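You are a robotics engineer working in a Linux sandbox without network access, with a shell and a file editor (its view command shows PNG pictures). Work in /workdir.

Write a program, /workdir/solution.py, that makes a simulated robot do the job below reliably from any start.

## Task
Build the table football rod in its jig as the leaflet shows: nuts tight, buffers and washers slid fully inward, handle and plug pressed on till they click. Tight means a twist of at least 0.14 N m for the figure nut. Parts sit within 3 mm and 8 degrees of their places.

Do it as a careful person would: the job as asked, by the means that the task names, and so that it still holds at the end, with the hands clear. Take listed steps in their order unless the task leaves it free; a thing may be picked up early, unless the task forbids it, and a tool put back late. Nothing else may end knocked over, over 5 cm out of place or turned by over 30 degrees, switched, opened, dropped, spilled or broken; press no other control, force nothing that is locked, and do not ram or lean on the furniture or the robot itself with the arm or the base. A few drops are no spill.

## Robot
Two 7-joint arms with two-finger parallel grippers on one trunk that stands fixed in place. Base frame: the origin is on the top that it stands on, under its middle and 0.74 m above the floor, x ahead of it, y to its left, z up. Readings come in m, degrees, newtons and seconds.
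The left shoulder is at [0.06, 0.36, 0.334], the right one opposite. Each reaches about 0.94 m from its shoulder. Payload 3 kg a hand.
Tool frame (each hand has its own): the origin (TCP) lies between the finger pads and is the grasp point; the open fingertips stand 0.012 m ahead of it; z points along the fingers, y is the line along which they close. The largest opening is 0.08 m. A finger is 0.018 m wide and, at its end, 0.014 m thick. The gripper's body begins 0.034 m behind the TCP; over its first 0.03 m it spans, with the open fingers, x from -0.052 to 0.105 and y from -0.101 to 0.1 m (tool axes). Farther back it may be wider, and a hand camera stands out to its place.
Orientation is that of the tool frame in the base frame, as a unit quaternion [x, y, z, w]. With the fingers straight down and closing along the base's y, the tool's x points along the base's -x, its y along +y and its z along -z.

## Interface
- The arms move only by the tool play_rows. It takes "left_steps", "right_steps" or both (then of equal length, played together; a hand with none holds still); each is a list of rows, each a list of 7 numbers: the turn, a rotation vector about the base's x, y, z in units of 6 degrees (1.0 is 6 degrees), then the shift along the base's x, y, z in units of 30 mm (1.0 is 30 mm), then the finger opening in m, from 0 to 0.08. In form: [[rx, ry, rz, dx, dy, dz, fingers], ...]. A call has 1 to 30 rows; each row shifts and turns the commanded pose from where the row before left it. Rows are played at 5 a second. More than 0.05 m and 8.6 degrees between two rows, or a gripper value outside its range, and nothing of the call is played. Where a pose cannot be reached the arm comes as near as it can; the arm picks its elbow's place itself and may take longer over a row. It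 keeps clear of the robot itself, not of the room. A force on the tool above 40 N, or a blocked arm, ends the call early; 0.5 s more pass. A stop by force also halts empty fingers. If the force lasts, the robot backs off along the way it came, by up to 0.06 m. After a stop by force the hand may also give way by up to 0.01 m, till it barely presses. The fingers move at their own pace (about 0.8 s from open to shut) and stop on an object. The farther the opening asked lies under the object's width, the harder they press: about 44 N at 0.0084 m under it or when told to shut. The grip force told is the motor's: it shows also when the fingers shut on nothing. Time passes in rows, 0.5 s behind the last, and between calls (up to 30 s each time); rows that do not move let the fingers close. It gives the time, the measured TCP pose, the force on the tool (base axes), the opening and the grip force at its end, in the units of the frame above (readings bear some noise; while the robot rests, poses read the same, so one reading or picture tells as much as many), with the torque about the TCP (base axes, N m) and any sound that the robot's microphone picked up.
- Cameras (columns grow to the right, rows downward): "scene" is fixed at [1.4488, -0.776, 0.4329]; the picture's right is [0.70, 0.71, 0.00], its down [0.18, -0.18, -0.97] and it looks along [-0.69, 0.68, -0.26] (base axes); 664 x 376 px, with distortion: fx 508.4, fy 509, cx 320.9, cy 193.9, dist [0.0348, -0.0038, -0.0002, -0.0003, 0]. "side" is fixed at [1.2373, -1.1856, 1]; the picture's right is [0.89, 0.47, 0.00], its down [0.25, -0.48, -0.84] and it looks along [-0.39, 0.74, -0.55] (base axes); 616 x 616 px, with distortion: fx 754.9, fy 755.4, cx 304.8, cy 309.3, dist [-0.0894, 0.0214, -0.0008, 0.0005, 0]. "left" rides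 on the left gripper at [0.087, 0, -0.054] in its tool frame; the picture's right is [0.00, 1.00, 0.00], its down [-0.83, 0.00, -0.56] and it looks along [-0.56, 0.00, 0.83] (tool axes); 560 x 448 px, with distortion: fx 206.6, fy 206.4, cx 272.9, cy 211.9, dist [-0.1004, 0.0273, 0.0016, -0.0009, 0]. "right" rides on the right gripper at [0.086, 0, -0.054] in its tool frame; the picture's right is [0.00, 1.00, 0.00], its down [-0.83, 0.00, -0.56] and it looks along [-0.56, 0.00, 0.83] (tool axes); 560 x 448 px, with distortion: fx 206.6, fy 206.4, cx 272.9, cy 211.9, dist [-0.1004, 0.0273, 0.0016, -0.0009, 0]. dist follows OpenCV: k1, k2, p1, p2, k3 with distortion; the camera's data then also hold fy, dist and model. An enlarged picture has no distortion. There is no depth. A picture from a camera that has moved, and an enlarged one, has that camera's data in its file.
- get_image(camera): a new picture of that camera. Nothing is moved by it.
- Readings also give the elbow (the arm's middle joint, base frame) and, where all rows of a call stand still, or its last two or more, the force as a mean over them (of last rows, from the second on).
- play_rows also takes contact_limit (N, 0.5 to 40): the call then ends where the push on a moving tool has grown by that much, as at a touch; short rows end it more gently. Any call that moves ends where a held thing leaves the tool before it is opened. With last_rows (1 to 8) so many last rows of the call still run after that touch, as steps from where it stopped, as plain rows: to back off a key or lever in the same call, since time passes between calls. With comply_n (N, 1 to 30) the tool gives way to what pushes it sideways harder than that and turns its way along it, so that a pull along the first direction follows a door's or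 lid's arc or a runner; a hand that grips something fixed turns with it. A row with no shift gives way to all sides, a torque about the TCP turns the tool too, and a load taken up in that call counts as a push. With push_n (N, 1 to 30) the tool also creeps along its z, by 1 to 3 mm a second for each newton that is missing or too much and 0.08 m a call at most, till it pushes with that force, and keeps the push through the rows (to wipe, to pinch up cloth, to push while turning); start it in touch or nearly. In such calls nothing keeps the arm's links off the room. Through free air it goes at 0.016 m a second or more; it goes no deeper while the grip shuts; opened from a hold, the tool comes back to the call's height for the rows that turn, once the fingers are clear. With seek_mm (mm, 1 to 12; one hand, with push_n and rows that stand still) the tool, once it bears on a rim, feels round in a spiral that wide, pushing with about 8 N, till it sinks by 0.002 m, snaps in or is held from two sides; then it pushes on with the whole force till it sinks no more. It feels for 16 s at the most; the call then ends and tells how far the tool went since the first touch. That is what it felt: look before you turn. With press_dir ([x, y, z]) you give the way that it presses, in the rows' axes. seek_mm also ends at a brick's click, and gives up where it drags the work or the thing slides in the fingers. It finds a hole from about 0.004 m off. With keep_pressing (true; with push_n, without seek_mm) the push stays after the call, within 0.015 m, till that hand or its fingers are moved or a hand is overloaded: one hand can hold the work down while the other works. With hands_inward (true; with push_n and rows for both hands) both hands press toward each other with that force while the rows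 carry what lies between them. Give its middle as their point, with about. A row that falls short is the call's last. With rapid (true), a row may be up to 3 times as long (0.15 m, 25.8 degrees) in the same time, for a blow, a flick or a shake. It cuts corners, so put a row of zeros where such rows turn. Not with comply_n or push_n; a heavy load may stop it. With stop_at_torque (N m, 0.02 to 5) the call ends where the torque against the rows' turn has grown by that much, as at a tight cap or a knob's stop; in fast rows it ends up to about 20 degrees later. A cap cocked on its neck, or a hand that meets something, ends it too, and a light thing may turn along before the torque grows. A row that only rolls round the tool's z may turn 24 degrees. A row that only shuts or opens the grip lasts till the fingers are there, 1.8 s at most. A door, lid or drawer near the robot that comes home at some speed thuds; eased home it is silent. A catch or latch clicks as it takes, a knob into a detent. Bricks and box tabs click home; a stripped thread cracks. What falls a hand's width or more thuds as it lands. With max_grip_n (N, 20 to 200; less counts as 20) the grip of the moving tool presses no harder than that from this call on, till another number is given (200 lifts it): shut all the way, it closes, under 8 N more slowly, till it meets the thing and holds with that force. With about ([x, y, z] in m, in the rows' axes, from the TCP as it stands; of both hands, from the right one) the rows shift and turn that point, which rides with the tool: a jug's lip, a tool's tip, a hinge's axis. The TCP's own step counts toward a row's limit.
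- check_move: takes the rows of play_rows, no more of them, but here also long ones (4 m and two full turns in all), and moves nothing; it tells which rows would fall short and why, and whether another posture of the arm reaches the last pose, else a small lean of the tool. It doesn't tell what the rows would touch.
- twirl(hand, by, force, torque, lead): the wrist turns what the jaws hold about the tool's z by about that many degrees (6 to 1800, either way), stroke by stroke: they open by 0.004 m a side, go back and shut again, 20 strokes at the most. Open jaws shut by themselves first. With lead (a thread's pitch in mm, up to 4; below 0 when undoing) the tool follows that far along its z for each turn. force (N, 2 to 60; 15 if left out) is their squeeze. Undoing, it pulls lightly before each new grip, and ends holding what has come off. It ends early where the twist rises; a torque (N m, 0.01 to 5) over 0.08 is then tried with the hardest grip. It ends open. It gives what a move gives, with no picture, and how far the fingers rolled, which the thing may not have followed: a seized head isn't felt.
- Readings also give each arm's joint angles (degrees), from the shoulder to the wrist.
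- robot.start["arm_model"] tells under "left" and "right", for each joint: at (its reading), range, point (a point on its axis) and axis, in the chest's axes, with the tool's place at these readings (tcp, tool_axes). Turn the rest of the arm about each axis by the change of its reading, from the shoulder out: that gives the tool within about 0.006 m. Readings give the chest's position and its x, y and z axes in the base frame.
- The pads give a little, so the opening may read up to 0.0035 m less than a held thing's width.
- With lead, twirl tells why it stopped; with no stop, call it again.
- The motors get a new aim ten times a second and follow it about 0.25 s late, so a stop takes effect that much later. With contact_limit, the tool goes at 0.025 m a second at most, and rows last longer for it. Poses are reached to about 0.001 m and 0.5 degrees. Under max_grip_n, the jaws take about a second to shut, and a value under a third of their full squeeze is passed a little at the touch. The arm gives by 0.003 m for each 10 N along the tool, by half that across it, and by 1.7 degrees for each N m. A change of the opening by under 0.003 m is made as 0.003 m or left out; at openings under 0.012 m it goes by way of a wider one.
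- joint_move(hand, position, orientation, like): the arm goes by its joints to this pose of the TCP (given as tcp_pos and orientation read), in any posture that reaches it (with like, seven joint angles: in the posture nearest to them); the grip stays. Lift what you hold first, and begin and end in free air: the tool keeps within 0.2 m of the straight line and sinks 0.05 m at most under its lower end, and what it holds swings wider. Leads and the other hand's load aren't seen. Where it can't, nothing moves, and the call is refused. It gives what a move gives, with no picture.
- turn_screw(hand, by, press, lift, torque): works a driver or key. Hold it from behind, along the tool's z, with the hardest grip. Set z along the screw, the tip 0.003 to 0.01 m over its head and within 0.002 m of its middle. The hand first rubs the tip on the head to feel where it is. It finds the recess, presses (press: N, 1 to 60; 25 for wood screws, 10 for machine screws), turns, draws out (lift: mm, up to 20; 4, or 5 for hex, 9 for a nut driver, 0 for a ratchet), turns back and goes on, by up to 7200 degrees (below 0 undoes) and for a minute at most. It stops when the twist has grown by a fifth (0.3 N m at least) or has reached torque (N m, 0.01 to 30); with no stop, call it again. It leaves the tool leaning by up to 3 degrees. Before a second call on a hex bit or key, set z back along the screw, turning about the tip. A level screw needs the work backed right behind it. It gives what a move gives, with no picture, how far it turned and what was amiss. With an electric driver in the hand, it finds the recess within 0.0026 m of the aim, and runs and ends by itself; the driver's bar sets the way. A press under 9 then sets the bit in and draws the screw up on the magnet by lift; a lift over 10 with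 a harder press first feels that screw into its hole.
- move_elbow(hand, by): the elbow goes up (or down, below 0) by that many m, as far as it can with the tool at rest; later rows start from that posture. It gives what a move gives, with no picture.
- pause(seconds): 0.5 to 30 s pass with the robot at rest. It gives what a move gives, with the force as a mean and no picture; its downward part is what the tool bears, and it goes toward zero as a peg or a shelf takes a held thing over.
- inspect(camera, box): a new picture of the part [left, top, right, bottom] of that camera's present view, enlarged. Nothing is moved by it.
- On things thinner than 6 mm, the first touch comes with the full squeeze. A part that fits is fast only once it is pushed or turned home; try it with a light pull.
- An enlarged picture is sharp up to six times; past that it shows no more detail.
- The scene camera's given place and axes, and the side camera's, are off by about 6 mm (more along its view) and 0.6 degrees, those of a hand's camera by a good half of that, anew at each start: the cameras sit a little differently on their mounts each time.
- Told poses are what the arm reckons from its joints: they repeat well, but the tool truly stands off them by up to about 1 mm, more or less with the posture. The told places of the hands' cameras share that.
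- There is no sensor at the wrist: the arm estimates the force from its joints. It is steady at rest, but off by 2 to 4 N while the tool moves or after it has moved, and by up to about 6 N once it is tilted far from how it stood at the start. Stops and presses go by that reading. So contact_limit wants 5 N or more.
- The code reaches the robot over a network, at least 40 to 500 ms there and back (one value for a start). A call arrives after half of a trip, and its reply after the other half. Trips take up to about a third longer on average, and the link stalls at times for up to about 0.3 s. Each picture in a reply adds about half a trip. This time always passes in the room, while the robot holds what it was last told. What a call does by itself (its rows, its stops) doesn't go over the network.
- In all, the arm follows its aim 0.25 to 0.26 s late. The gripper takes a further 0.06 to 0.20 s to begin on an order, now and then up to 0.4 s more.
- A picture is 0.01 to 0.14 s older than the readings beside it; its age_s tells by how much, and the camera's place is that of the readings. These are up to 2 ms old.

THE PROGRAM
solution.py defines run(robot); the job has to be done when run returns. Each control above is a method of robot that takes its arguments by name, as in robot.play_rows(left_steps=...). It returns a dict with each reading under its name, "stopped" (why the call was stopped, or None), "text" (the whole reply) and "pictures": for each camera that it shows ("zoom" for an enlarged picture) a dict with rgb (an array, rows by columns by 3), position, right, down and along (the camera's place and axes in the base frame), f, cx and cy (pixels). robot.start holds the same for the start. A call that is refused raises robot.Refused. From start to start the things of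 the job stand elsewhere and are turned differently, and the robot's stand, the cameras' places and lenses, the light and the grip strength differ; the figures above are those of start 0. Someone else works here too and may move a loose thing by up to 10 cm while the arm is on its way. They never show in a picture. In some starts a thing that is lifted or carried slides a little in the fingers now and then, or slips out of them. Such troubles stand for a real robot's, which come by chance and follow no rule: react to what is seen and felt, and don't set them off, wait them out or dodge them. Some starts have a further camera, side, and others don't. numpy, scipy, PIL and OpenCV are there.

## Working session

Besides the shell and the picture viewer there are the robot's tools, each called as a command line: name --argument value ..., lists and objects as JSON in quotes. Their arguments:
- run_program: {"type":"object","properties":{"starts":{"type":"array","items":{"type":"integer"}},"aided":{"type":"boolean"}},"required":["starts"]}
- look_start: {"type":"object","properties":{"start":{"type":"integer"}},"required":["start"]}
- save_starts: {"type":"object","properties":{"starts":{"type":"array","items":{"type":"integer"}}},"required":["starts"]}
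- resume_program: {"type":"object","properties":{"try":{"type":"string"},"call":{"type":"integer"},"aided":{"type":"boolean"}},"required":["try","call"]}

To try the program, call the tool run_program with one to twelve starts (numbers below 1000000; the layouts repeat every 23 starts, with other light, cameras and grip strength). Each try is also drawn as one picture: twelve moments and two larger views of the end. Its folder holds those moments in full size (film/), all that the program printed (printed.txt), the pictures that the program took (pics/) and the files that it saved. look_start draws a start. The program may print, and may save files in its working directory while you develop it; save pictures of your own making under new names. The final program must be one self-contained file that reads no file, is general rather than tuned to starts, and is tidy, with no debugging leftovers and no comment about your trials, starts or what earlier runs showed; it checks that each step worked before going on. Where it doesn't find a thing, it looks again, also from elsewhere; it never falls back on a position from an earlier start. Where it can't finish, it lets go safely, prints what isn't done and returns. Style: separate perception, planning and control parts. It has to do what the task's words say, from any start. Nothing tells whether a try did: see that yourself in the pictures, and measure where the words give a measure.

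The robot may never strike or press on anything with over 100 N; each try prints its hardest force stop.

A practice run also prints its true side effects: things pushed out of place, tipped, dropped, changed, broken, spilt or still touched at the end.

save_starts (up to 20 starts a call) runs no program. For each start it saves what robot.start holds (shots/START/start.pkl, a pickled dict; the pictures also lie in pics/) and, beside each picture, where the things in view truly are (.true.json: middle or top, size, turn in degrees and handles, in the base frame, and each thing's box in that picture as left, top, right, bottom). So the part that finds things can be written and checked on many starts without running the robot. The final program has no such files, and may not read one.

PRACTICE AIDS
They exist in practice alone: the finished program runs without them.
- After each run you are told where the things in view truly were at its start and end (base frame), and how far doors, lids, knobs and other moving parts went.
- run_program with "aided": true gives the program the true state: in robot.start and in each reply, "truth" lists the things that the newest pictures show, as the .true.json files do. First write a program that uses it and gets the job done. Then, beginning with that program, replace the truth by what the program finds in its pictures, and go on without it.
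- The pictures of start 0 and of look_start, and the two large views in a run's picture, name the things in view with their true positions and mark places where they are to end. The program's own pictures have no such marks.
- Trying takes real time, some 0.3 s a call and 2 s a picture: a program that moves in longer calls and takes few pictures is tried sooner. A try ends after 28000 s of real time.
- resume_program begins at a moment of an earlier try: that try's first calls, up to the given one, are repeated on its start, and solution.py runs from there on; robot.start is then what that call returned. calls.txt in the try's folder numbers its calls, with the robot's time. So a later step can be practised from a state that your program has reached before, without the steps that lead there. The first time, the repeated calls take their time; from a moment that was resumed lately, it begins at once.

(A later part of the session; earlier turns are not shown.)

```bash
cd /workdir && cat src/c_planning.py src/d_control.py
```

```text
# ============================================================================
# Planning
# ============================================================================

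@dataclass
class Grip:
    """A way to hold a part that is so wide, with jaws that open by the squeeze less.

    The tool comes down the part's z at one of the yaws, till that point of the part lies so deep
    ahead of the TCP. The slant then turns it about its own x and y through the point, and one of
    the spins about the part's axes. To lay the part down, the hand may lean by the tipping angle.
    """
    point: tuple
    depth: float
    width: float
    yaws: tuple = (0, 180)
    squeeze: float = 10 * MM
    slant: tuple = (0, 0)
    spins: tuple = ((0, 0),)
    tipping: float = 30

    @property
    def slack(self):
        """By how much the part may be wider between jaws that close on it askew."""
        return 14 * MM * abs(np.sin(np.radians(self.slant[0])))

    def tools(self, pose):
        return [pose @ shift(*np.multiply(self.point, MM)) @ turn(*spin) @ turn(z=yaw) @ FINGERS_DOWN
                @ turn(*self.slant) @ shift(z=-self.depth * MM) for spin in self.spins for yaw in self.yaws]

    def reaches(self, tool, pose):
        """Whether the point lies between the pads."""
        x, _, z = apply(inverse(tool) @ pose, np.multiply(self.point, MM))
        return abs(x) < FINGER_EDGE and z < 11.3 * MM


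GRIPS = {BACK: Grip((1, 0, -7), 7.5, 30 * MM),
         FRONT: Grip((17.5, 0, 6), 7.8, 30 * MM),
         NUT: Grip((0, 0, 5), 9.5, 21 * MM, ALL_ROUND),
         BUFFER: Grip((0, 0, 0), 5, 27 * MM, ACROSS, 3 * MM),
         WASHER: Grip((0, 0, 0), 5, 27 * MM, ACROSS),
         HANDLE: Grip((0, 0, 0), 4, 32 * MM, ACROSS),
         PLUG: Grip((0, 10.5, 0), 5, 27 * MM, ACROSS),
         ROD: Grip((0, 0, 0), 3, 14 * MM, ACROSS)}
# A front that lies upside down is taken by its feet and swung over its head.
TURN_OVER = Grip((68, 0, 3.7), 8, 24 * MM, spins=((0, 138),), tipping=70)
BY_STUD = Grip((0, 0, 17), 0, 5 * MM, ALL_ROUND)
# Places along a figure half, with its width and thickness there.
FIGURE_SECTIONS = ((1, 30, 14), (17.5, 30, 14), (-14, 30, 14), (-31, 18, 10), (47, 14, 5.5), (70, 24, 7.4))
MOST_LEAN, MOST_STRAIN = 50, 145


def righting_grips(kind, swings):
    """Slanted grips across a short round part that does not lie the way it is fitted."""
    point, spins = ((0, 0, 5), (0,)) if kind is NUT else ((0, 6 if kind is PLUG else 0, 0), ALL_ROUND)
    return [replace(GRIPS[kind], point=point, depth=3.5, slant=(0, swing), spins=[(0, spin) for spin in spins])
            for swing in swings]


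def half_grips(kind):
    """Grips across a figure half at each of its sections, from each of its four sides; the straightest first."""
    grips = []
    for (x, width, thick), roll in itertools.product(FIGURE_SECTIONS, (0, 90, -90, 180)):
        across, high = (thick, width) if roll % 180 else (width, thick)
        point = (x, 0, np.sign(kind.core[2]) * thick / 2) + apply(turn(x=roll), (0, 0, max(high / 2 - 4, 0)))
        if abs(x) > 10 or not roll % 180:
            grips.append(Grip(point, 3, across * MM, spins=((roll, 0),)))
    grips += [BY_STUD] * (kind is BACK)
    return [replace(grip, slant=(askew, swing))
            for swing in (0, 22, -22) for askew in (0, 10, -10, 22, -22) for grip in grips]


def fitting_grips(kind):
    """The camera stays on the outer side of the handle and the plug. A ring also goes on with the hand leaning out."""
    if kind in (HANDLE, PLUG):
        return [replace(GRIPS[kind], yaws=(-90,))]
    return [GRIPS[kind], *(righting_grips(kind, (-22, -42)) if kind in (BUFFER, WASHER) else ())]


def shifting_grips(kind):
    """Grips that are good enough to lay a part elsewhere."""
    if kind in HALVES:
        return [TURN_OVER] * (kind is FRONT) + half_grips(kind)
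    if kind is HANDLE:
        grips = [replace(GRIPS[kind], point=(0, y, 0)) for y in (0, -20, 20, -40, 40)]
    else:
        grips = [GRIPS[kind], *righting_grips(kind, (-22, -42, 22, 42, 60))]
    if kind is NUT:
        grips += [replace(GRIPS[kind], point=(0, 0, 7.5), yaws=range(0, 360, 15))]
    if kind in (BUFFER, WASHER, PLUG):
        by_faces = replace(GRIPS[kind], depth=1, width=np.ptp(kind.points[:, 1]), yaws=(0, 180))
        grips += [replace(by_faces, point=(x, kind.middle[1] / MM, 4)) for x in (0, 7, -7, 12, -12)]
        grips += [replace(GRIPS[kind], point=(0, GRIPS[kind].point[1] + y, 0)) for y in (6, -6)]
    return grips + [replace(grip, slant=(roll, 0)) for grip in grips for roll in (6, -6) if not any(grip.slant)]


def footprint(part, by=(0, 0, 0)):
    return Chart.drawn([points + by for points in part.outlines])


class Relief:
    """How high things stand over each cell of the chart."""

    def __init__(self, ground, parts):
        self.heights = ground.copy()
        for points in (points for part in parts for points in part.outlines):
            inside = Chart.drawn([points]) > 0
            self.heights[inside] = np.maximum(self.heights[inside], points[:, 2].max())

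    def lift_needed(self, tool, gap):
        """How much higher the hand has to stay at this pose to touch nothing."""
        points = apply(tool, hand_points(gap))
        return max(0.0, (self.heights[Chart.cells_of(points)] - points[:, 2]).max())


class Bench:
    """What is known of the bench: the jig, the parts fitted in it, the loose parts and their stands."""

    def __init__(self, jig):
        self.jig = jig
        self.mat = jig[2, 3] - NEST_ABOVE_MAT
        self.plate = Part(PLATE, jig)
        self.nests = [Part(NEST, jig @ shift(y=k * NEST_PITCH)) for k in (-1, 0, 1)]
        self.fitted, self.loose, self.fallen = [], [], {}
        self.on_mat, self.wood, self.rests, self.clutter = np.zeros((4, *Chart.CELLS), bool)

    @property
    def clear_height(self):
        """At this height of the TCP a hand and its load pass over everything."""
        return self.jig[2, 3] + 70 * MM

    def seat(self, k):
        """Where the halves of figure k belong, counted from the right."""
        return self.nests[k].pose @ SEAT_IN_NEST

    def outward(self, side, distance):
        """The pose on the fitted rod's axis that far from its middle hole, with y toward that side's end."""
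        return self.seat(1) @ turn(z=90 - 90 * side) @ shift(y=distance)

    def ring_seat(self, kind, side):
        """A buffer stops at the outer nest, a washer at the buffer."""
        inner = 2 * HALF_LENGTHS[BUFFER] if kind is WASHER else 0
        return self.outward(side, NEST_PITCH + RING_STOP + inner + HALF_LENGTHS[kind])

    def all_of(self, *kinds):
        return [part for part in self.loose if part.kind in kinds]

    def lacks(self, kind):
        return sum(part.kind is kind for part in self.known) < COUNTS[kind]

    @property
    def known(self):
        return self.loose + self.fitted

    def add_found(self, part):
        """Notes a part, if there is one and it is new. One that has stayed on the rod counts as put on."""
        if part and not any(map(part.is_at, self.known)):
            x, _, z = apply(inverse(self.seat(1)), part.middle)
            (self.fitted if part.kind in ROUND and np.hypot(x, z) < 4 * MM else self.loose).append(part)

    def lies_on_something(self, part):
        return part.middle[2] > self.mat + 15 * MM

    def neighbours(self, part):
        """The other loose parts that lie within a finger's room of it."""
        room = grown(footprint(part), 14) > 0
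        return [other for other in self.loose
                if other is not part and other.kind is not ROD and room[footprint(other) > 0].any()]

    def note_ground(self, chart, y):
        """Takes the mat, the wooden stands and whatever else is no part from the chart's strip about that y."""
        strip = chart.seen & (np.abs(Chart.CORNER[1] + np.arange(Chart.CELLS[1]) * Chart.CELL - y) < 0.26)
        fringes = grown(np.uint8(chart.colours["red"] + chart.colours["brass"] > 0.3), 2) > 0
        self.wood[strip] = ((chart.colours["wood"] > 0.5) & ~fringes)[strip]
        parts = grown(Chart.drawn([chart.shadow(points) for part in self.loose for points in part.outlines]), 4) > 0
        self.clutter[strip] = ((chart.colours["other"] > 0.5) & ~parts)[strip]
        self.on_mat |= chart.on_mat > 0
        for rod in self.all_of(ROD):
            self.rests |= grown(Chart.drawn(rod.outlines), 12) > 0

    def relief(self, without=(), coming=()):
        ground = self.mat + np.where(self.wood, np.where(self.rests, 31 * MM, 6 * MM), 0)
        parts = [self.plate, *self.nests, *self.known, *coming]
        return Relief(ground, [part for part in parts if part not in without])

    def relief_with_figures(self, without):
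        """The relief as it will be when the rod and the figures lie in the jig."""
        halves = [Part(kind, self.seat(k)) for kind in (BACK, FRONT) for k in range(3)]
        return self.relief([*without, *self.all_of(ROD)], [*halves, Part(ROD, self.seat(1) @ BAND_FROM_MIDDLE_HOLE)])

    def bare_mat(self, *reliefs):
        return self.on_mat & np.all([relief.heights < self.mat + MM for relief in reliefs], axis=0)

    @property
    def rods(self):
        return [part for part in self.known if part.kind is ROD]

    def sliding_room(self, part):
        """Where the part can slide on what it lies on; it passes under the rod."""
        lower = self.relief([part, *self.rods]).heights < apply(part.pose, part.kind.points)[:, 2].min() + 2 * MM
        return self.on_mat & lower | (grown(footprint(part), 1) > 0)


def viewpoint(mount, target, yaw, angle, distance, lean=(0, 0)):
    """The tool pose from which the camera sees the target at that angle to the fingers."""
    local = origin(mount) + distance * np.array([-np.sin(np.radians(angle)), 0, np.cos(np.radians(angle))])
    return shift(*target) @ turn(z=yaw) @ FINGERS_DOWN @ turn(*lean) @ shift(*-local)


def calibration_poses(arm, nest):
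    """Views of a nest that differ enough in yaw and lean to tell the camera's mount."""
    views = [(80, 20, 0, 0.16), (80, 45, -20, 0.2), (0, 15, 0, 0.16), (0, 45, 0, 0.2), (0, 45, 25, 0.16),
             (0, 10, -25, 0.16), (-90, 45, 0, 0.2), (-90, 20, 0, 0.16)]
    return [viewpoint(arm.mount, origin(nest), yaw * arm.side, angle, distance, (0, lean))
            for yaw, angle, lean, distance in views]


def survey_pose(arm, x, y):
    """The camera looks down on the whole depth of the mat from over this spot."""
    return viewpoint(arm.mount, (x, y, 0), 0, 17, 0.34, (0, 17))


def camera_over(arm, yaw, target, height):
    """The upright tool pose at that yaw and height from which the camera looks almost straight down on the target."""
    return tool_down((*target[:2], height), yaw) @ shift(-0.88 * arm.mount[0, 3])


def wrist_strain(arm, *tools):
    """How far the tool poses may turn the wrist from the middle of its range; endless where they are out of reach."""
    return max(abs(arm.wrist_turn(tool)) + lean(tool) if arm.reaches(tool) else np.inf for tool in tools)


def in_turn(bench, parts, side):
    """The parts in the order to fetch them: first any that lie on something, then from that side inward."""
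    return sorted(parts, key=lambda part: (not bench.lies_on_something(part), -side * part.middle[1]))


def way_in(relief, arm, grips, pose, later=None):
    """The first (grip, tool pose, opening) with which the hand fits in by a part, or None.

    later is the pose that the part is to get, for which the wrist must have room too.
    """
    def strain(tool):
        return wrist_strain(arm, tool, tool if later is None else later @ inverse(pose) @ tool)

    for grip in grips:
        tools = [tool for tool in grip.tools(pose)
                 if lean(tool) < MOST_LEAN and strain(tool) < MOST_STRAIN and not arm.has_failed_at(tool)]
        ways = [(relief.lift_needed(tool, opening + 2 * MM), tool, opening)
                for tool in sorted(tools, key=lambda tool: strain(tool) + 3 * lean(tool))
                for opening in grip.width + grip.slack + np.array([14, 10, 6]) * MM]
        for lift, tool, opening in sorted(ways, key=lambda way: round(way[0] / (2 * MM))):
            if grip.reaches(raised(tool, lift), pose):
                return grip, raised(tool, lift), opening
    return None


def way_out(bench, part, tool, gap):
    """The shift that draws a part out from under the rod, so that it can be lifted."""
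    above = [points for rod in bench.rods if rod.pose[2, 3] > part.middle[2] for points in rod.outlines]
    under = grown(Chart.drawn(above), 3) > 0
    if not under[footprint(part) > 0].any():
        return np.zeros(3)
    relief, room = bench.relief([part]), bench.sliding_room(part)
    ways = [origin(turn(z=angle) @ shift(1)) for angle in range(0, 360, 20)]
    for distance in np.arange(1, 16) * 5 * MM:
        ways = [way for way in ways if room[footprint(part, distance * way) > 0].all()
                and relief.lift_needed(moved(tool, distance * way), gap) < MM]
        for way in ways:
            if not under[footprint(part, distance * way) > 0].any():
                return distance * way
    raise Trouble(f"the {part.kind.name} is caught under the rod")


def release_pose(load, place):
    """The tool pose that lays the load at that place. What the hand cannot lean, the part tips by itself."""
    tool, points = place @ inverse(load.pose), load.kind.points
    share = max(0, 1 - load.grip.tipping / max(lean(tool), 1))
    excess = turn(*share * rotation_vector(tool_down((0, 0, 0), tool_yaw(tool)) @ inverse(tool)))
    pivot = apply(place, points[np.argmin(apply(excess @ place, points)[:, 2])])
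    tool = shift(*pivot) @ excess @ shift(*-pivot) @ tool
    carried = np.vstack([apply(load.pose, points), hand_points(load.grip.width + 16 * MM)])
    return raised(tool, apply(place, points)[:, 2].min() - apply(tool, carried)[:, 2].min())


def drawn_back(tool):
    """The tool pose after the hand has drawn back from a part, the way it leans; that tips the part over."""
    return moved(tool, (*(-30 * MM * tool[:2, 2]), 3 * MM))


def free_place(bench, arm):
    """The nearest pose on the mat at which the arm can lay down its load and take it again."""
    load, kind = arm.load, arm.load.kind
    lie, regrip = kind.lies[0][0], fitting_grips(kind)[0]
    if kind in HALVES and lean(load.pose) - load.grip.tipping > 100:
        lie, regrip = shift(z=HALF_THICKNESS) @ turn(x=180) @ lie, TURN_OVER
    now, later = bench.relief(), bench.relief_with_figures([])
    taboo = np.uint8(~bench.bare_mat(now, later) | bench.clutter)

    def can_lay(tool):
        wrist_over_mat = bench.on_mat[Chart.cells_of(apply(tool, (0, 0, -0.25)))]
        lift = max(now.lift_needed(each, load.grip.width + 16 * MM) for each in (tool, drawn_back(tool)))
        return lift < MM and (lean(tool) < MOST_LEAN or wrist_over_mat)

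    def can_take(tool):
        return later.lift_needed(tool, 56 * MM) == 0 and wrist_strain(arm, tool) < MOST_STRAIN - 5

    places = []
    for yaw in ALL_ROUND:
        pose = shift(z=bench.mat) @ turn(z=yaw) @ lie
        tool = release_pose(load, pose)
        if wrist_strain(arm, moved(tool, (*origin(load.taken)[:2], 0))) < MOST_STRAIN - 15:
            needed = grown(Chart.drawn(Part(kind, pose).outlines, 101), 12 if kind in ROUND else 6)
            for cell in np.argwhere(cv2.dilate(taboo, needed)[::4, ::4] == 0) * 4:
                places.append([moved(each, [*(Chart.CORNER + cell * Chart.CELL), 0]) for each in (pose, tool)])
    for pose, tool in sorted(places, key=lambda place: length(origin(place[0]) - origin(load.taken))):
        if can_lay(tool) and any(map(can_take, regrip.tools(pose))):
            return pose
    return None


def search_pattern(way, step):
    """Offsets across the way of an insertion, nearest first."""
    first = DOWN if abs(way[2]) < 0.7 else np.array([0.0, 1.0, 0.0])
    spots = [(0, 0), (1, 0), (-1, 0), (0, 1), (0, -1), (1, 1), (1, -1), (-1, 1), (-1, -1), (2, 0), (-2, 0)]
    return [step * (a * first + b * np.cross(way, first)) for a, b in spots]


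# ============================================================================
# Control
# ============================================================================

ROW_SHIFT, ROW_TURN, ROW_GRID, ROWS_PER_CALL = 30 * MM, 6.0, 0.1 * MM, 30
TRAVEL, CARRY, NEAR, CREEP = 40 * MM, 25 * MM, 5 * MM, 1 * MM
WIDE_OPEN = 80 * MM
WRIST_MIDDLE = -45.0
WRIST_BEHIND, WRIST_ASIDE, WRIST_REACH = 207 * MM, 88 * MM, 700 * MM
SWING_HEIGHT = 0.17


@dataclass
class Load:
    """A held part: its pose in the tool frame, the grip on it and the pose from which it was taken."""
    kind: Kind
    pose: np.ndarray
    grip: Grip
    taken: np.ndarray


class Arm:
    """One arm with its hand camera. Keeps track of the commanded pose, from which the rows count."""

    def __init__(self, robot, name, readings):
        self.robot, self.name, self.readings = robot, name, readings
        self.side = 1 if name == "left" else -1
        self.aim, self.doubt = self.pose, 0.3
        self.opening, self.load, self.heard, self.failures = WIDE_OPEN, None, "", []
        self.lens = robot.start["pictures"][name]
        camera = np.eye(4)
        axes = np.c_[self.lens["right"], self.lens["down"], self.lens["along"]]
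        camera[:3, :3], camera[:3, 3] = Rotation.from_matrix(axes).as_matrix(), self.lens["position"]
        self.mount = inverse(self.pose) @ camera
        self.shoulder = np.add(readings["chest position"], readings["arm_model"][name]["point"][0])

    @property
    def pose(self):
        pose = shift(*self.readings[self.name + "_tcp_pos"])
        pose[:3, :3] = Rotation.from_quat(self.readings[self.name + "_orientation"]).as_matrix()
        return pose

    @property
    def gap(self):
        return self.readings[self.name + "_finger_gap"]

    @property
    def force(self):
        return np.array(self.readings[self.name + "_contact_force"])

    def bearing(self, tool):
        return bearing(origin(tool) - self.shoulder)

    def reaches(self, tool):
        x, y, z = apply(inverse(tool), self.shoulder)
        return np.hypot(np.hypot(x, y) - WRIST_ASIDE, z + WRIST_BEHIND) < WRIST_REACH

    def has_failed_at(self, tool):
        """Whether an earlier grip from about this tool pose came to nothing."""
        return any(is_near(tool, failure, 5 * MM, 10) for failure in self.failures)

    def wrist_turn(self, tool):
        """How far from the middle of its range the last joint stands at this tool pose, with the elbow up."""
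        return wrapped(self.side * (tool_yaw(tool) - self.bearing(tool)) - WRIST_MIDDLE)

    def yaw(self, tool):
        """The tool's yaw, counted within the wrist's range."""
        return self.bearing(tool) + self.side * (self.wrist_turn(tool) + WRIST_MIDDLE)

    def steps_to(self, goal, pace):
        """How many rows the way from the commanded pose to the goal takes."""
        gap = difference(goal, self.aim)
        swing = max(abs(self.yaw(goal) - self.yaw(self.aim)), length(gap[3:]))
        return int(max(1, np.ceil(length(gap[:3]) / pace), np.ceil(swing / min(7.5, 1.0 + 300 * pace))))

    def rows_through(self, poses):
        """Rows that lead the commanded pose through the poses."""
        rows = []
        for pose in poses:
            step = difference(pose, self.aim)
            step = np.r_[np.round(step[:3] / ROW_GRID) * ROW_GRID, np.round(step[3:], 2)]
            self.aim = shift(*(origin(self.aim) + step[:3])) @ turn(*step[3:]) @ shift(*-origin(self.aim)) @ self.aim
            rows.append([*(step[3:] / ROW_TURN).tolist(), *(step[:3] / ROW_SHIFT).tolist(), float(self.opening)])
        return rows

    def rows_to(self, goal, count):
        """Rows along a straight line, with the yaw going the way that the wrist allows."""
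        start, yaws = self.aim, (self.yaw(self.aim), self.yaw(goal))
        leans = [turn(z=-yaw) @ shift(*-origin(pose)) @ pose for yaw, pose in zip(yaws, (start, goal))]
        lean_change = rotation_vector(leans[1] @ inverse(leans[0]))
        return self.rows_through(
            shift(*((1 - t) * origin(start) + t * origin(goal))) @ turn(z=(1 - t) * yaws[0] + t * yaws[1])
            @ turn(*(t * lean_change)) @ leans[0] for t in np.arange(1, count + 1) / count)

    def still_rows(self, count):
        return [[0.0] * 6 + [float(self.opening)]] * count

    def note(self, reply):
        self.readings.update(reply)
        self.heard += str(reply.get("heard") or "")
        return reply

    def lose_aim(self):
        """After a stop the commanded pose is wherever the robot left it."""
        self.aim, self.doubt = self.pose, 25.0

    def play(self, rows, **limits):
        return play({self: rows}, **limits)

    def trust_reading(self):
        """At rest in free air the reading scatters about the commanded pose, so it tells where that is."""
        gain = self.doubt / (self.doubt + 1.0)
        step = gain * difference(self.pose, self.aim)
        self.aim = shift(*(origin(self.aim) + step[:3])) @ turn(*step[3:]) @ shift(*-origin(self.aim)) @ self.aim
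        self.doubt = self.doubt * (1 - gain) + 0.02

    def move(self, *goals, pace=TRAVEL, settle=4):
        move({self: goals}, pace, settle)

    def swing(self, goal):
        """Goes to the goal by the joints, into the posture with the elbow up."""
        if self.aim[2, 3] < SWING_HEIGHT - 2 * MM:
            self.move(at_height(self.aim, SWING_HEIGHT), settle=0)
        posture = [-self.side * self.bearing(goal), 10, 0, 135, 0, 40, self.wrist_turn(goal) + WRIST_MIDDLE]
        reply = self.note(self.robot.joint_move(
            hand=self.name, position=origin(goal).tolist(), like=[float(angle) for angle in posture],
            orientation=Rotation.from_matrix(goal[:3, :3]).as_quat().tolist()))
        if reply["stopped"]:
            self.lose_aim()
            raise Trouble(f"a move was stopped: {reply['stopped']}")
        self.aim, self.doubt = goal, 1.0

    def travel(self, goal, height, pace=TRAVEL):
        """Goes to the goal by way of that height. Rows wind the arm up in time, so long empty ways go by the joints."""
        if not self.load and (length(origin(goal) - origin(self.aim)) > 0.2
                              or abs(self.readings[self.name + "_joint angles"][2]) > 45):
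            with contextlib.suppress(self.robot.Refused):
                self.swing(at_height(goal, max(goal[2, 3], SWING_HEIGHT)))
        over = [at_height(pose, height) for pose in (self.aim, goal) if pose[2, 3] < height - 2 * MM]
        self.move(*over, goal, pace=pace)

    def feel(self, goal, pace, limit):
        """Goes toward the goal till the push has grown by the limit; returns why it stopped, or None."""
        return play(rows_along({self: [goal]}, pace, 2), contact_limit=limit)

    def set_fingers(self, opening):
        self.opening = float(np.clip(opening, 0, WIDE_OPEN))
        self.play(self.still_rows(3))

    def holds(self, grip):
        squeezes = self.readings[self.name + "_finger_force"] > 1.5
        return squeezes and -4.5 * MM < self.gap - grip.width < 1.5 * MM + grip.slack

    def let_go(self, width):
        self.load = None
        self.set_fingers(width + 10 * MM)

    def press(self, way, travel, force):
        """Pushes on along the way in short steps, up to that force; returns whether something clicked."""
        self.heard, start, unloaded = "", self.aim, self.force
        for distance in np.arange(1.5 * MM, travel, 1.5 * MM):
            stopped = play(rows_along({self: [moved(start, distance * way)]}, CREEP, 2))
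            if self.clicked or stopped or (unloaded - self.force) @ way > force:
                break
        self.move(moved(self.aim, (origin(self.pose) - origin(self.aim)) @ way * way), pace=NEAR)
        return self.clicked

    @property
    def clicked(self):
        return "snap" in self.heard or "click" in self.heard

    def twirl(self, angle, torque):
        """Turns a nut down; returns whether the twist has reached the torque."""
        reply = self.note(self.robot.twirl(hand=self.name, by=float(np.clip(angle, 6, 1800)), force=40,
                                           torque=torque, lead=THREAD_PITCH / MM))
        self.opening = float(np.clip(self.gap, 0, WIDE_OPEN))
        self.lose_aim()
        return "torque asked" in (reply["stopped"] or "")

    def picture(self):
        picture = self.robot.get_image(camera=self.name)["pictures"][self.name]
        return View(picture, self.pose, self.mount, self.gap)

    def close_up(self, points, margin=8):
        """An enlarged picture of the part of the view in which the points lie."""
        whole = View(self.lens, self.pose, self.mount, self.gap)
        pixels = whole.project(points)
        low = np.clip(pixels.min(axis=0) - margin, 0, whole.size - 24)
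        high = np.clip(pixels.max(axis=0) + margin, low + 20, whole.size - 1)
        reply = self.robot.inspect(camera=self.name, box=[int(v) for v in (*low, *high)])
        return View(reply["pictures"]["zoom"], self.pose, self.mount, self.gap)


def rows_along(ways, pace, settle):
    """For each arm, rows through its goals; the arms keep in step."""
    rows = {arm: [] for arm in ways}
    for goals in zip(*ways.values()):
        count = max(arm.steps_to(goal, pace) for arm, goal in zip(ways, goals))
        for arm, goal in zip(ways, goals):
            rows[arm] += arm.rows_to(goal, count)
    return {arm: rows[arm] + arm.still_rows(settle) for arm in ways}


def play(rows, **limits):
    """Plays each arm's rows; returns why they were stopped, or None."""
    lead = next(iter(rows))
    for first in range(0, len(rows[lead]), ROWS_PER_CALL):
        steps = {arm.name + "_steps": rows[arm][first:first + ROWS_PER_CALL] for arm in rows}
        reply = lead.note(lead.robot.play_rows(**steps, **limits))
        if reply["stopped"]:
            for arm in rows:
                arm.lose_aim()
            return reply["stopped"]
    return None


def move(ways, pace=TRAVEL, settle=4):
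    """Moves each arm through free air along its goals."""
    stopped = play(rows_along(ways, pace, settle))
    if stopped:
        raise Trouble(f"a move was stopped: {stopped}")
    for arm in ways:
        if not is_near(arm.pose, arm.aim, 8 * MM, 3):
            arm.lose_aim()
            raise Trouble(f"the {arm.name} arm fell short of its goal")
        if settle:
            arm.trust_reading()
```

```bash
cd /workdir && sed -n 1,400p src/e_task.py
```

```text
# ============================================================================
# Task
# ============================================================================

# How far a part may be from where it is expected: along and about the base's x, y and z.
IN_JIG = (1.5 * MM, 1.5 * MM, 0.3 * MM, 0.1, 0.1, 1.0)
IN_SPACE = (1.5 * MM, 2 * MM, 1.5 * MM, 0.3, 0.1, 0.5)
UNSEATED = (2 * MM, 2 * MM, 2 * MM, 2.0, 2.0, 2.0)
ON_ROD = (0.7 * MM, 6 * MM, 0.3 * MM, 1.0, 0.1, 1.0)
ON_STUD = (0.5 * MM, 0.5 * MM, 4 * MM, 0.5, 0.5, 1.0)

# Spots from which the bench is surveyed: ahead of and to the left of the jig's middle.
SURVEY_SPOTS = ((0.035, 0.255), (0.035, -0.185), (0.035, 0.05), (0.11, 0.38), (0.11, -0.3), (-0.05, 0.2), (-0.05, -0.2))
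TOUCH = 6.0
NUT_TORQUES = (0.21, 0.16)


class Worker:
    """Looking and handling, with two arms at one bench."""

    def __init__(self, robot):
        readings = dict(robot.start)
        self.robot = robot
        self.right, self.left = self.arms = [Arm(robot, name, readings) for name in ("right", "left")]
        self.bench = None
        self.setbacks = (Trouble, robot.Refused, cv2.error, ValueError, LookupError)

    def arm_at(self, *poses):
        return self.left if sum(pose[1, 3] for pose in poses) > 0 else self.right

    def park(self, arm):
        rest = tool_down((0.45, 0.52 * arm.side, 0.28))
        if length(origin(arm.aim) - origin(rest)) > 0.02:
            arm.travel(rest, 0.16)

    def use(self, arm):
        """Gets the other arm out of this arm's way."""
        self.park(self.left if arm is self.right else self.right)
        return arm

    # ---- looking ----

    def close_up(self, arm, kind, pose, margin):
        points = apply(pose, kind.points)
        return arm.close_up(np.vstack([points + offset for offset in margin * np.vstack([np.eye(3), -np.eye(3)])]))

    def measure(self, arm, kind, guess, spread, search=5 * MM, covers=(), views=()):
        """The pose of a part that is expected near the guess, from a close-up and any earlier views."""
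        if arm.load and arm.load.kind is not ROD:
            covers = [*covers, Part(arm.load.kind, arm.pose @ arm.load.pose)]
        views = [*views, self.close_up(arm, kind, guess, search)]
        pose, share = fit_pose(views, with_covers([*kind.shape, *kind.stand], guess, covers), guess, spread, search)
        if share < 0.45:
            raise Trouble(f"the {kind.name} is not where it was expected")
        return pose

    def confirm(self, arm, part):
        """Renews a loose part's pose from over it, and in doubt from two sides; returns whether it lies as expected."""
        bench, kind, expected = self.bench, part.kind, part.pose
        shape = with_covers([*kind.shape, *kind.stand], expected, bench.neighbours(part) + bench.rods)
        view = self.close_up(arm, kind, expected, 8 * MM)
        part.pose, share = fit_pose([view], shape, expected, lying_spread(kind), 8 * MM)
        if share > (0.45 if part.studied else 0.75):
            return np.abs(apply(part.pose, kind.points) - apply(expected, kind.points)).max() < 3 * MM
        bench.loose.remove(part)
        seen = self.look_closer(Part(kind, expected))
        if seen is None:
            raise Trouble(f"the {kind.name} is not where it was expected")
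        bench.loose.append(seen)
        return False

    def look_down(self, arm, yaw, target):
        height = self.bench.clear_height
        self.use(arm).travel(camera_over(arm, yaw, target, height), height, CARRY if arm.load else TRAVEL)

    def locate(self, arm, kind, guess):
        """The pose of a fitted part from two views, which also tell its height."""
        self.look_down(arm, -90 * arm.side, origin(guess) + (40 * MM, 0, 0))
        first = self.close_up(arm, kind, guess, 6 * MM)
        self.look_down(arm, -90 * arm.side, origin(guess) - (40 * MM, 0, 0))
        return self.measure(arm, kind, guess, IN_SPACE, views=[first])

    def look_at_load(self, arm):
        """Renews the held part's pose in the tool frame; returns its pose in the base frame."""
        load = arm.load
        if not arm.holds(load.grip):
            raise Trouble(f"the {load.kind.name} has slipped out of the fingers")
        held = held_pose(self.close_up(arm, load.kind, arm.pose @ load.pose, 10 * MM), load.kind, load.pose)
        if held is None:
            raise Trouble(f"the {load.kind.name} does not show in the fingers as it should")
        load.pose = held
        return arm.pose @ held

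    def calibrate_on_jig(self, arm):
        """Finds the outer nest on the arm's side, and by it how the arm's camera sits; returns the nest's place."""
        for x, y in ((0.49, 0.17), (0.55, 0.05), (0.45, 0.32)):
            self.use(arm).travel(survey_pose(arm, x, y * arm.side), 0.16)
            seen = Chart(arm.picture(), 0.01).sightings([NEST], 0.7)
            if len(seen) >= 2:
                nest, views = max(seen, key=lambda part: arm.side * part.pose[1, 3]).pose, []
                for pose in calibration_poses(arm, nest):
                    arm.move(pose)
                    views.append(arm.close_up(apply(nest, box((-38, 38), (-32, 32), (-22, 14)))))
                mount, nest, share = calibrate(views, nest)
                if share > 0.4:
                    arm.mount = mount
                    return origin(nest)
        raise Trouble("the jig was not found")

    def find_jig(self):
        right, left = (self.calibrate_on_jig(arm) for arm in self.arms)
        if abs(length(left - right) - 2 * NEST_PITCH) > 4 * MM:
            raise Trouble("the nests do not stand as the jig's do")
        self.bench = Bench(levelled(through(right, left)))

    def chart(self, view, parts, cue=None):
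        """The chart of a view, without the jig, what is fitted in it and these parts.

        Red and brass are telling colours: in search of one of them, only what has that colour is left out.
        """
        bench = self.bench
        parts = [part for part in bench.nests + bench.fitted + parts
                 if cue not in ("red", "brass") or part.kind.cue == cue]
        return Chart(view, bench.mat, [points for part in parts for points in part.outlines], bench.plate.outlines[0])

    def survey(self, ahead, aside):
        """Looks down on a strip of the bench and renews what is known of it; returns the view."""
        bench = self.bench
        x, y, _ = origin(bench.jig) + (ahead, aside, 0)
        arm = self.use(self.arm_at(shift(x, y)))
        arm.opening = WIDE_OPEN
        arm.travel(survey_pose(arm, x, y), bench.clear_height)
        view = arm.picture()

        def shown(parts, least):
            for seen in parts:
                if abs(seen.pose[1, 3] - y) < 0.26:
                    part = recognised(self.close_up(arm, seen.kind, seen.pose, 14 * MM), seen, bench.mat, least)
                    if part:
                        yield part

        bench.loose = [part for part in bench.loose if abs(part.pose[1, 3] - y) >= 0.26] + [*shown(bench.loose, 0.7)]
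        if bench.lacks(ROD):
            bench.loose += itertools.islice(shown(self.chart(view, []).sightings([ROD]), 0.55), 1)
        for part in shown(self.chart(view, bench.loose).sightings([FRONT, HANDLE, PLUG, NUT, BUFFER, WASHER]), 0.55):
            bench.add_found(part)
        bench.note_ground(self.chart(view, bench.all_of(ROD)), y)
        return view

    def look_closer(self, seen):
        """The part, however it lies, that shows from two sides near a sighting; or None."""
        bench, arm, views = self.bench, self.use(self.arm_at(seen.pose)), []
        for yaw in (0, -90 * arm.side):
            arm.travel(viewpoint(arm.mount, seen.middle, yaw, 25, 0.2), bench.clear_height)
            views.append(self.close_up(arm, seen.kind, seen.pose, 38 * MM))
        return found_astray(views, seen, bench.mat + np.array([10, 32, 54]) * MM, bench.known)

    def clues(self, kind, views):
        """Where a missing part may be: at faint sightings in the views, and under where it left the hand."""
        for view in views:
            yield from self.chart(view, self.bench.loose, kind.cue).sightings([kind], 0.25)[:2]
        if kind in self.bench.fallen:
            yield Part(kind, at_height(self.bench.fallen[kind], self.bench.mat + 25 * MM))

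    def survey_bench(self):
        """Surveys both halves of the bench and, while a part is missing, looks closer and from more spots."""
        bench, views = self.bench, [self.survey(*SURVEY_SPOTS[0])]
        for spot in SURVEY_SPOTS[1:]:
            views.append(self.survey(*spot))
            for kind in [kind for kind in COUNTS if kind is not ROD]:
                clues = self.clues(kind, views)
                while bench.lacks(kind) and (seen := next(clues, None)):
                    bench.add_found(self.look_closer(seen))
            if not any(map(bench.lacks, COUNTS)):
                return
            views = []

    def loose_parts(self, kind):
        if not self.bench.all_of(kind):
            raise Trouble(f"no {kind.name} was found")
        return self.bench.all_of(kind)

    # ---- handling ----

    def hover(self, tool):
        """The pose over a tool pose at the bench from which the hand looks before it goes down."""
        return at_height(tool, max(self.bench.mat + 55 * MM, tool[2, 3] + 35 * MM))

    def take(self, arm, part, grip, tool, opening):
        """Grips a loose part and lifts it off; returns False instead where it lies otherwise than was planned for."""
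        bench, kind, expected = self.bench, part.kind, part.pose
        arm.opening = opening
        try:
            self.use(arm).travel(self.hover(tool), bench.clear_height)
            if not self.confirm(arm, part):
                return False
            tool = part.pose @ inverse(expected) @ tool
            out = way_out(bench, part, tool, grip.width)
            self.grasp(arm, kind, grip, tool)
        except Trouble:
            arm.failures.append(tool)
            raise
        bench.loose.remove(part)
        pose = spun_toward(part.pose, -tool[:3, 2]) if kind in ROUND else part.pose
        arm.load, arm.heard = Load(kind, inverse(tool) @ pose, grip, moved(pose, out)), ""
        free = moved(tool, out)
        arm.move(raised(tool, MM), raised(free, MM), raised(free, 15 * MM), pace=3 * MM, settle=0)
        return True

    def grasp(self, arm, kind, grip, tool):
        arm.move(raised(self.hover(tool), -7 * MM), pace=NEAR, settle=0)
        if arm.feel(tool, 3 * MM, TOUCH + 2) and arm.pose[2, 3] > tool[2, 3] + 1.5 * MM:
            raise Trouble(f"the fingers met something on the way to the {kind.name}")
        arm.set_fingers(grip.width - grip.squeeze)
        if not arm.holds(grip):
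            raise Trouble(f"the fingers missed the {kind.name}")

    def fetch(self, kind, seat, arm=None, keyed=True):
        """Takes a loose part of that kind for the seat; returns the arm that holds it."""
        bench, grips, later = self.bench, fitting_grips(kind), seat if keyed else None
        for _ in range(10):
            parts = in_turn(bench, self.loose_parts(kind), arm.side if arm else -1)
            parts = parts[:1] if arm or bench.lies_on_something(parts[0]) else parts
            for part in parts:
                hand = arm or self.arm_at(part.pose, seat)
                way = way_in(bench.relief([part]), hand, grips, part.pose, later)
                if way:
                    break
            if way and self.take(hand, part, *way):
                return hand
            if not way and not self.set_aside(parts + bench.neighbours(parts[0])):
                break
        raise Trouble(f"no {kind.name} can be gripped")

    def set_aside(self, parts):
        """Sets out to lay one of the parts where the hand can take it for fitting; returns whether there is a way."""
        for part in parts:
            arm = self.arm_at(part.pose)
            way = way_in(self.bench.relief([part]), arm, shifting_grips(part.kind), part.pose)
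            if way:
                if self.take(arm, part, *way):
                    self.lay_down(arm, free_place(self.bench, arm))
                return True
        return False

    def lay_down(self, arm, place):
        """Lays the held part at that place or, without one, back where it was taken."""
        bench, load = self.bench, arm.load
        place = load.taken if place is None else place
        tool = release_pose(load, place)
        arm.travel(self.hover(tool), bench.clear_height + max(0, tool[2, 3] - bench.mat - 15 * MM), CARRY)
        with contextlib.suppress(Trouble):
            self.look_at_load(arm)
        tool = release_pose(load, place)
        arm.move(raised(tool, 20 * MM), pace=NEAR, settle=0)
        arm.feel(tool, 2 * MM, TOUCH)
        arm.let_go(max(load.grip.width, arm.gap))
        arm.move(drawn_back(arm.aim), self.hover(drawn_back(arm.aim)), pace=NEAR)
        bench.loose.append(Part(load.kind, place))
        self.confirm(arm, bench.loose[-1])

    def tool_for(self, arm, pose):
        """The tool pose that gives the held part this pose."""
        tool = pose @ inverse(arm.load.pose)
        if lean(tool) > 20 + length(arm.load.grip.slant):
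            raise Trouble(f"the {arm.load.kind.name} has swung too far in the fingers")
        return tool

    def insert(self, arm, entry, way, depth, step):
        """Leads the held part along the way through the entry pose and that much deeper.

        Where it meets something it tries again beside, step by step. Returns the offset that worked.
        """
        start = self.tool_for(arm, moved(entry, -6 * MM * way))
        arm.travel(at_height(start, self.bench.clear_height), self.bench.clear_height, CARRY)
        if arm.feel(start, NEAR, 2.5 * TOUCH):
            raise Trouble(f"something lies in the way of the {arm.load.kind.name}")
        for aside in search_pattern(way, step):
            self.look_at_load(arm)
            start = self.tool_for(arm, moved(entry, aside - 4 * MM * way))
            arm.move(start, pace=NEAR)
            arm.feel(moved(start, (depth + 4 * MM) * way), CREEP, TOUCH)
            with contextlib.suppress(Trouble):
                if (origin(self.look_at_load(arm)) - origin(entry)) @ way > depth - 2 * MM:
                    return aside
            arm.move(moved(start, -2 * MM * way), pace=2 * MM)
        raise Trouble(f"the {arm.load.kind.name} does not go on")

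    def leave(self, arm, kind, pose):
        """Lets go of a part that has been put on, and rises off it."""
        self.bench.fitted.append(Part(kind, pose))
        arm.let_go(arm.load.grip.width)
        arm.move(raised(arm.aim, 35 * MM), pace=2 * NEAR)

    def get_behind(self, arm, face, opening):
        """Puts the fingers on the rod's axis just outside of that face, ready to push it."""
        arm.opening = opening + (14 * MM if opening else 0)
        tool = tool_down(apply(face, (0, FINGER_EDGE + 5 * MM, 3 * MM)), heading(face) - 90)
        self.use(arm).travel(raised(tool, 28 * MM), self.bench.clear_height)
        if arm.feel(tool, 3 * MM, TOUCH + 2):
            raise Trouble("the fingers met something beside the rod")
        arm.set_fingers(opening)

    def put_down(self):
        """Lays back what is still held and lifts the hands clear."""
        if all(arm.load for arm in self.arms):
            for arm in self.arms:
                self.catch_rod(arm)
            self.lay_rod_back()
        for arm in self.arms:
            with contextlib.suppress(Trouble):
                if arm.load and arm.holds(arm.load.grip):
                    self.lay_down(arm, None if tilt(arm.load.taken) < 5 else free_place(self.bench, arm))
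        self.lift_hands()

    def recover(self):
        self.put_down()
        if self.bench:
            self.survey_bench()

    def catch_rod(self, arm):
        """If the rod has dropped out of this hand, gropes for it downward till it lies well between the pads."""
        grip, lowest = arm.load.grip, self.bench.mat + 14 * MM
        catches, touched = 2 if arm.holds(grip) else 0, False
        while catches < 2 and not touched and arm.aim[2, 3] > lowest + MM:
            arm.set_fingers(44 * MM)
            touched = arm.feel(at_height(arm.aim, max(arm.aim[2, 3] - 7 * MM, lowest)), 3 * MM, TOUCH + 2)
            arm.set_fingers(grip.width - grip.squeeze)
            catches += arm.holds(grip)

    def lay_rod_back(self):
        height = max(arm.aim[2, 3] for arm in self.arms) + 35 * MM
        tools = {arm: arm.load.taken @ inverse(arm.load.pose) for arm in self.arms}
        move({arm: [at_height(arm.aim, height), at_height(tool, height), raised(tool, 20 * MM)]
              for arm, tool in tools.items()}, 2 * NEAR)
        play(rows_along({arm: [tool] for arm, tool in tools.items()}, 2 * MM, 2), contact_limit=TOUCH)
        self.let_rod_go()

    def let_rod_go(self):
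        for arm in self.arms:
            arm.load, arm.opening = None, 30 * MM
        play({arm: arm.still_rows(3) for arm in self.arms})
        move({arm: [raised(arm.aim, 45 * MM)] for arm in self.arms}, 2 * NEAR)

    def lift_hands(self):
        for arm in self.arms:
            if arm.load:
                self.bench.fallen[arm.load.kind], arm.load = arm.pose @ arm.load.pose, None
            if arm.aim[2, 3] < 0.12:
                arm.let_go(arm.gap)
                arm.move(at_height(arm.aim, 0.12), pace=2 * NEAR)


class Job(Worker):
    """The leaflet's steps."""

    def steps(self):
        sides = ((-1, "right"), (1, "left"))
        steps = [("finding the jig", self.find_jig), ("finding the parts", self.survey_bench)]
        steps += [(f"figure back {k + 1}", partial(self.fit_back, k)) for k in range(3)]
        steps += [("rod", self.fit_rod)]
        steps += [(f"figure front {k + 1}", partial(self.fit_front, k)) for k in range(3)]
        for k in range(3):
            steps += [(f"nut {k + 1}", partial(self.put_nut_on, k)), (f"tightening nut {k + 1}", partial(self.tighten, k))]
        for kind, (side, name) in itertools.product((BUFFER, WASHER), sides):
            steps += [(f"{name} {kind.name}", partial(self.put_ring_on, kind, side)),
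                      (f"sliding the {name} {kind.name} in", partial(self.slide_in, kind, side))]
        steps += [("handle", self.put_handle_on), ("pressing the handle on", partial(self.press_home, HANDLE)),
                  ("plug", self.put_plug_in), ("pressing the plug in", partial(self.press_home, PLUG))]
        return steps + [(f"checking the {name} rings", partial(self.slide_in, WASHER, side)) for side, name in sides]

    def attempt(self, name, step, tries=6):
        """Does a step; after a setback it is done anew, unless its part has been put on already."""
        before = self.progress
        for setbacks in range(tries):
            try:
                if setbacks:
                    self.recover()
                if self.progress == before:
                    step()
                return True
            except self.setbacks as trouble:
                print(f"{name}: {trouble}")
        return False

    @property
    def progress(self):
        return len(self.bench.fitted) if self.bench else 0

    def do(self):
        steps = self.steps()
        while steps and self.attempt(*steps[0]):
            steps.pop(0)
        for leave_off in (self.put_down, self.lift_hands, *(partial(self.park, arm) for arm in self.arms)):
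            with contextlib.suppress(*self.setbacks):
                leave_off()
        print("Not done: " + ", ".join(name for name, _ in steps) if steps else "The rod is built.")
```

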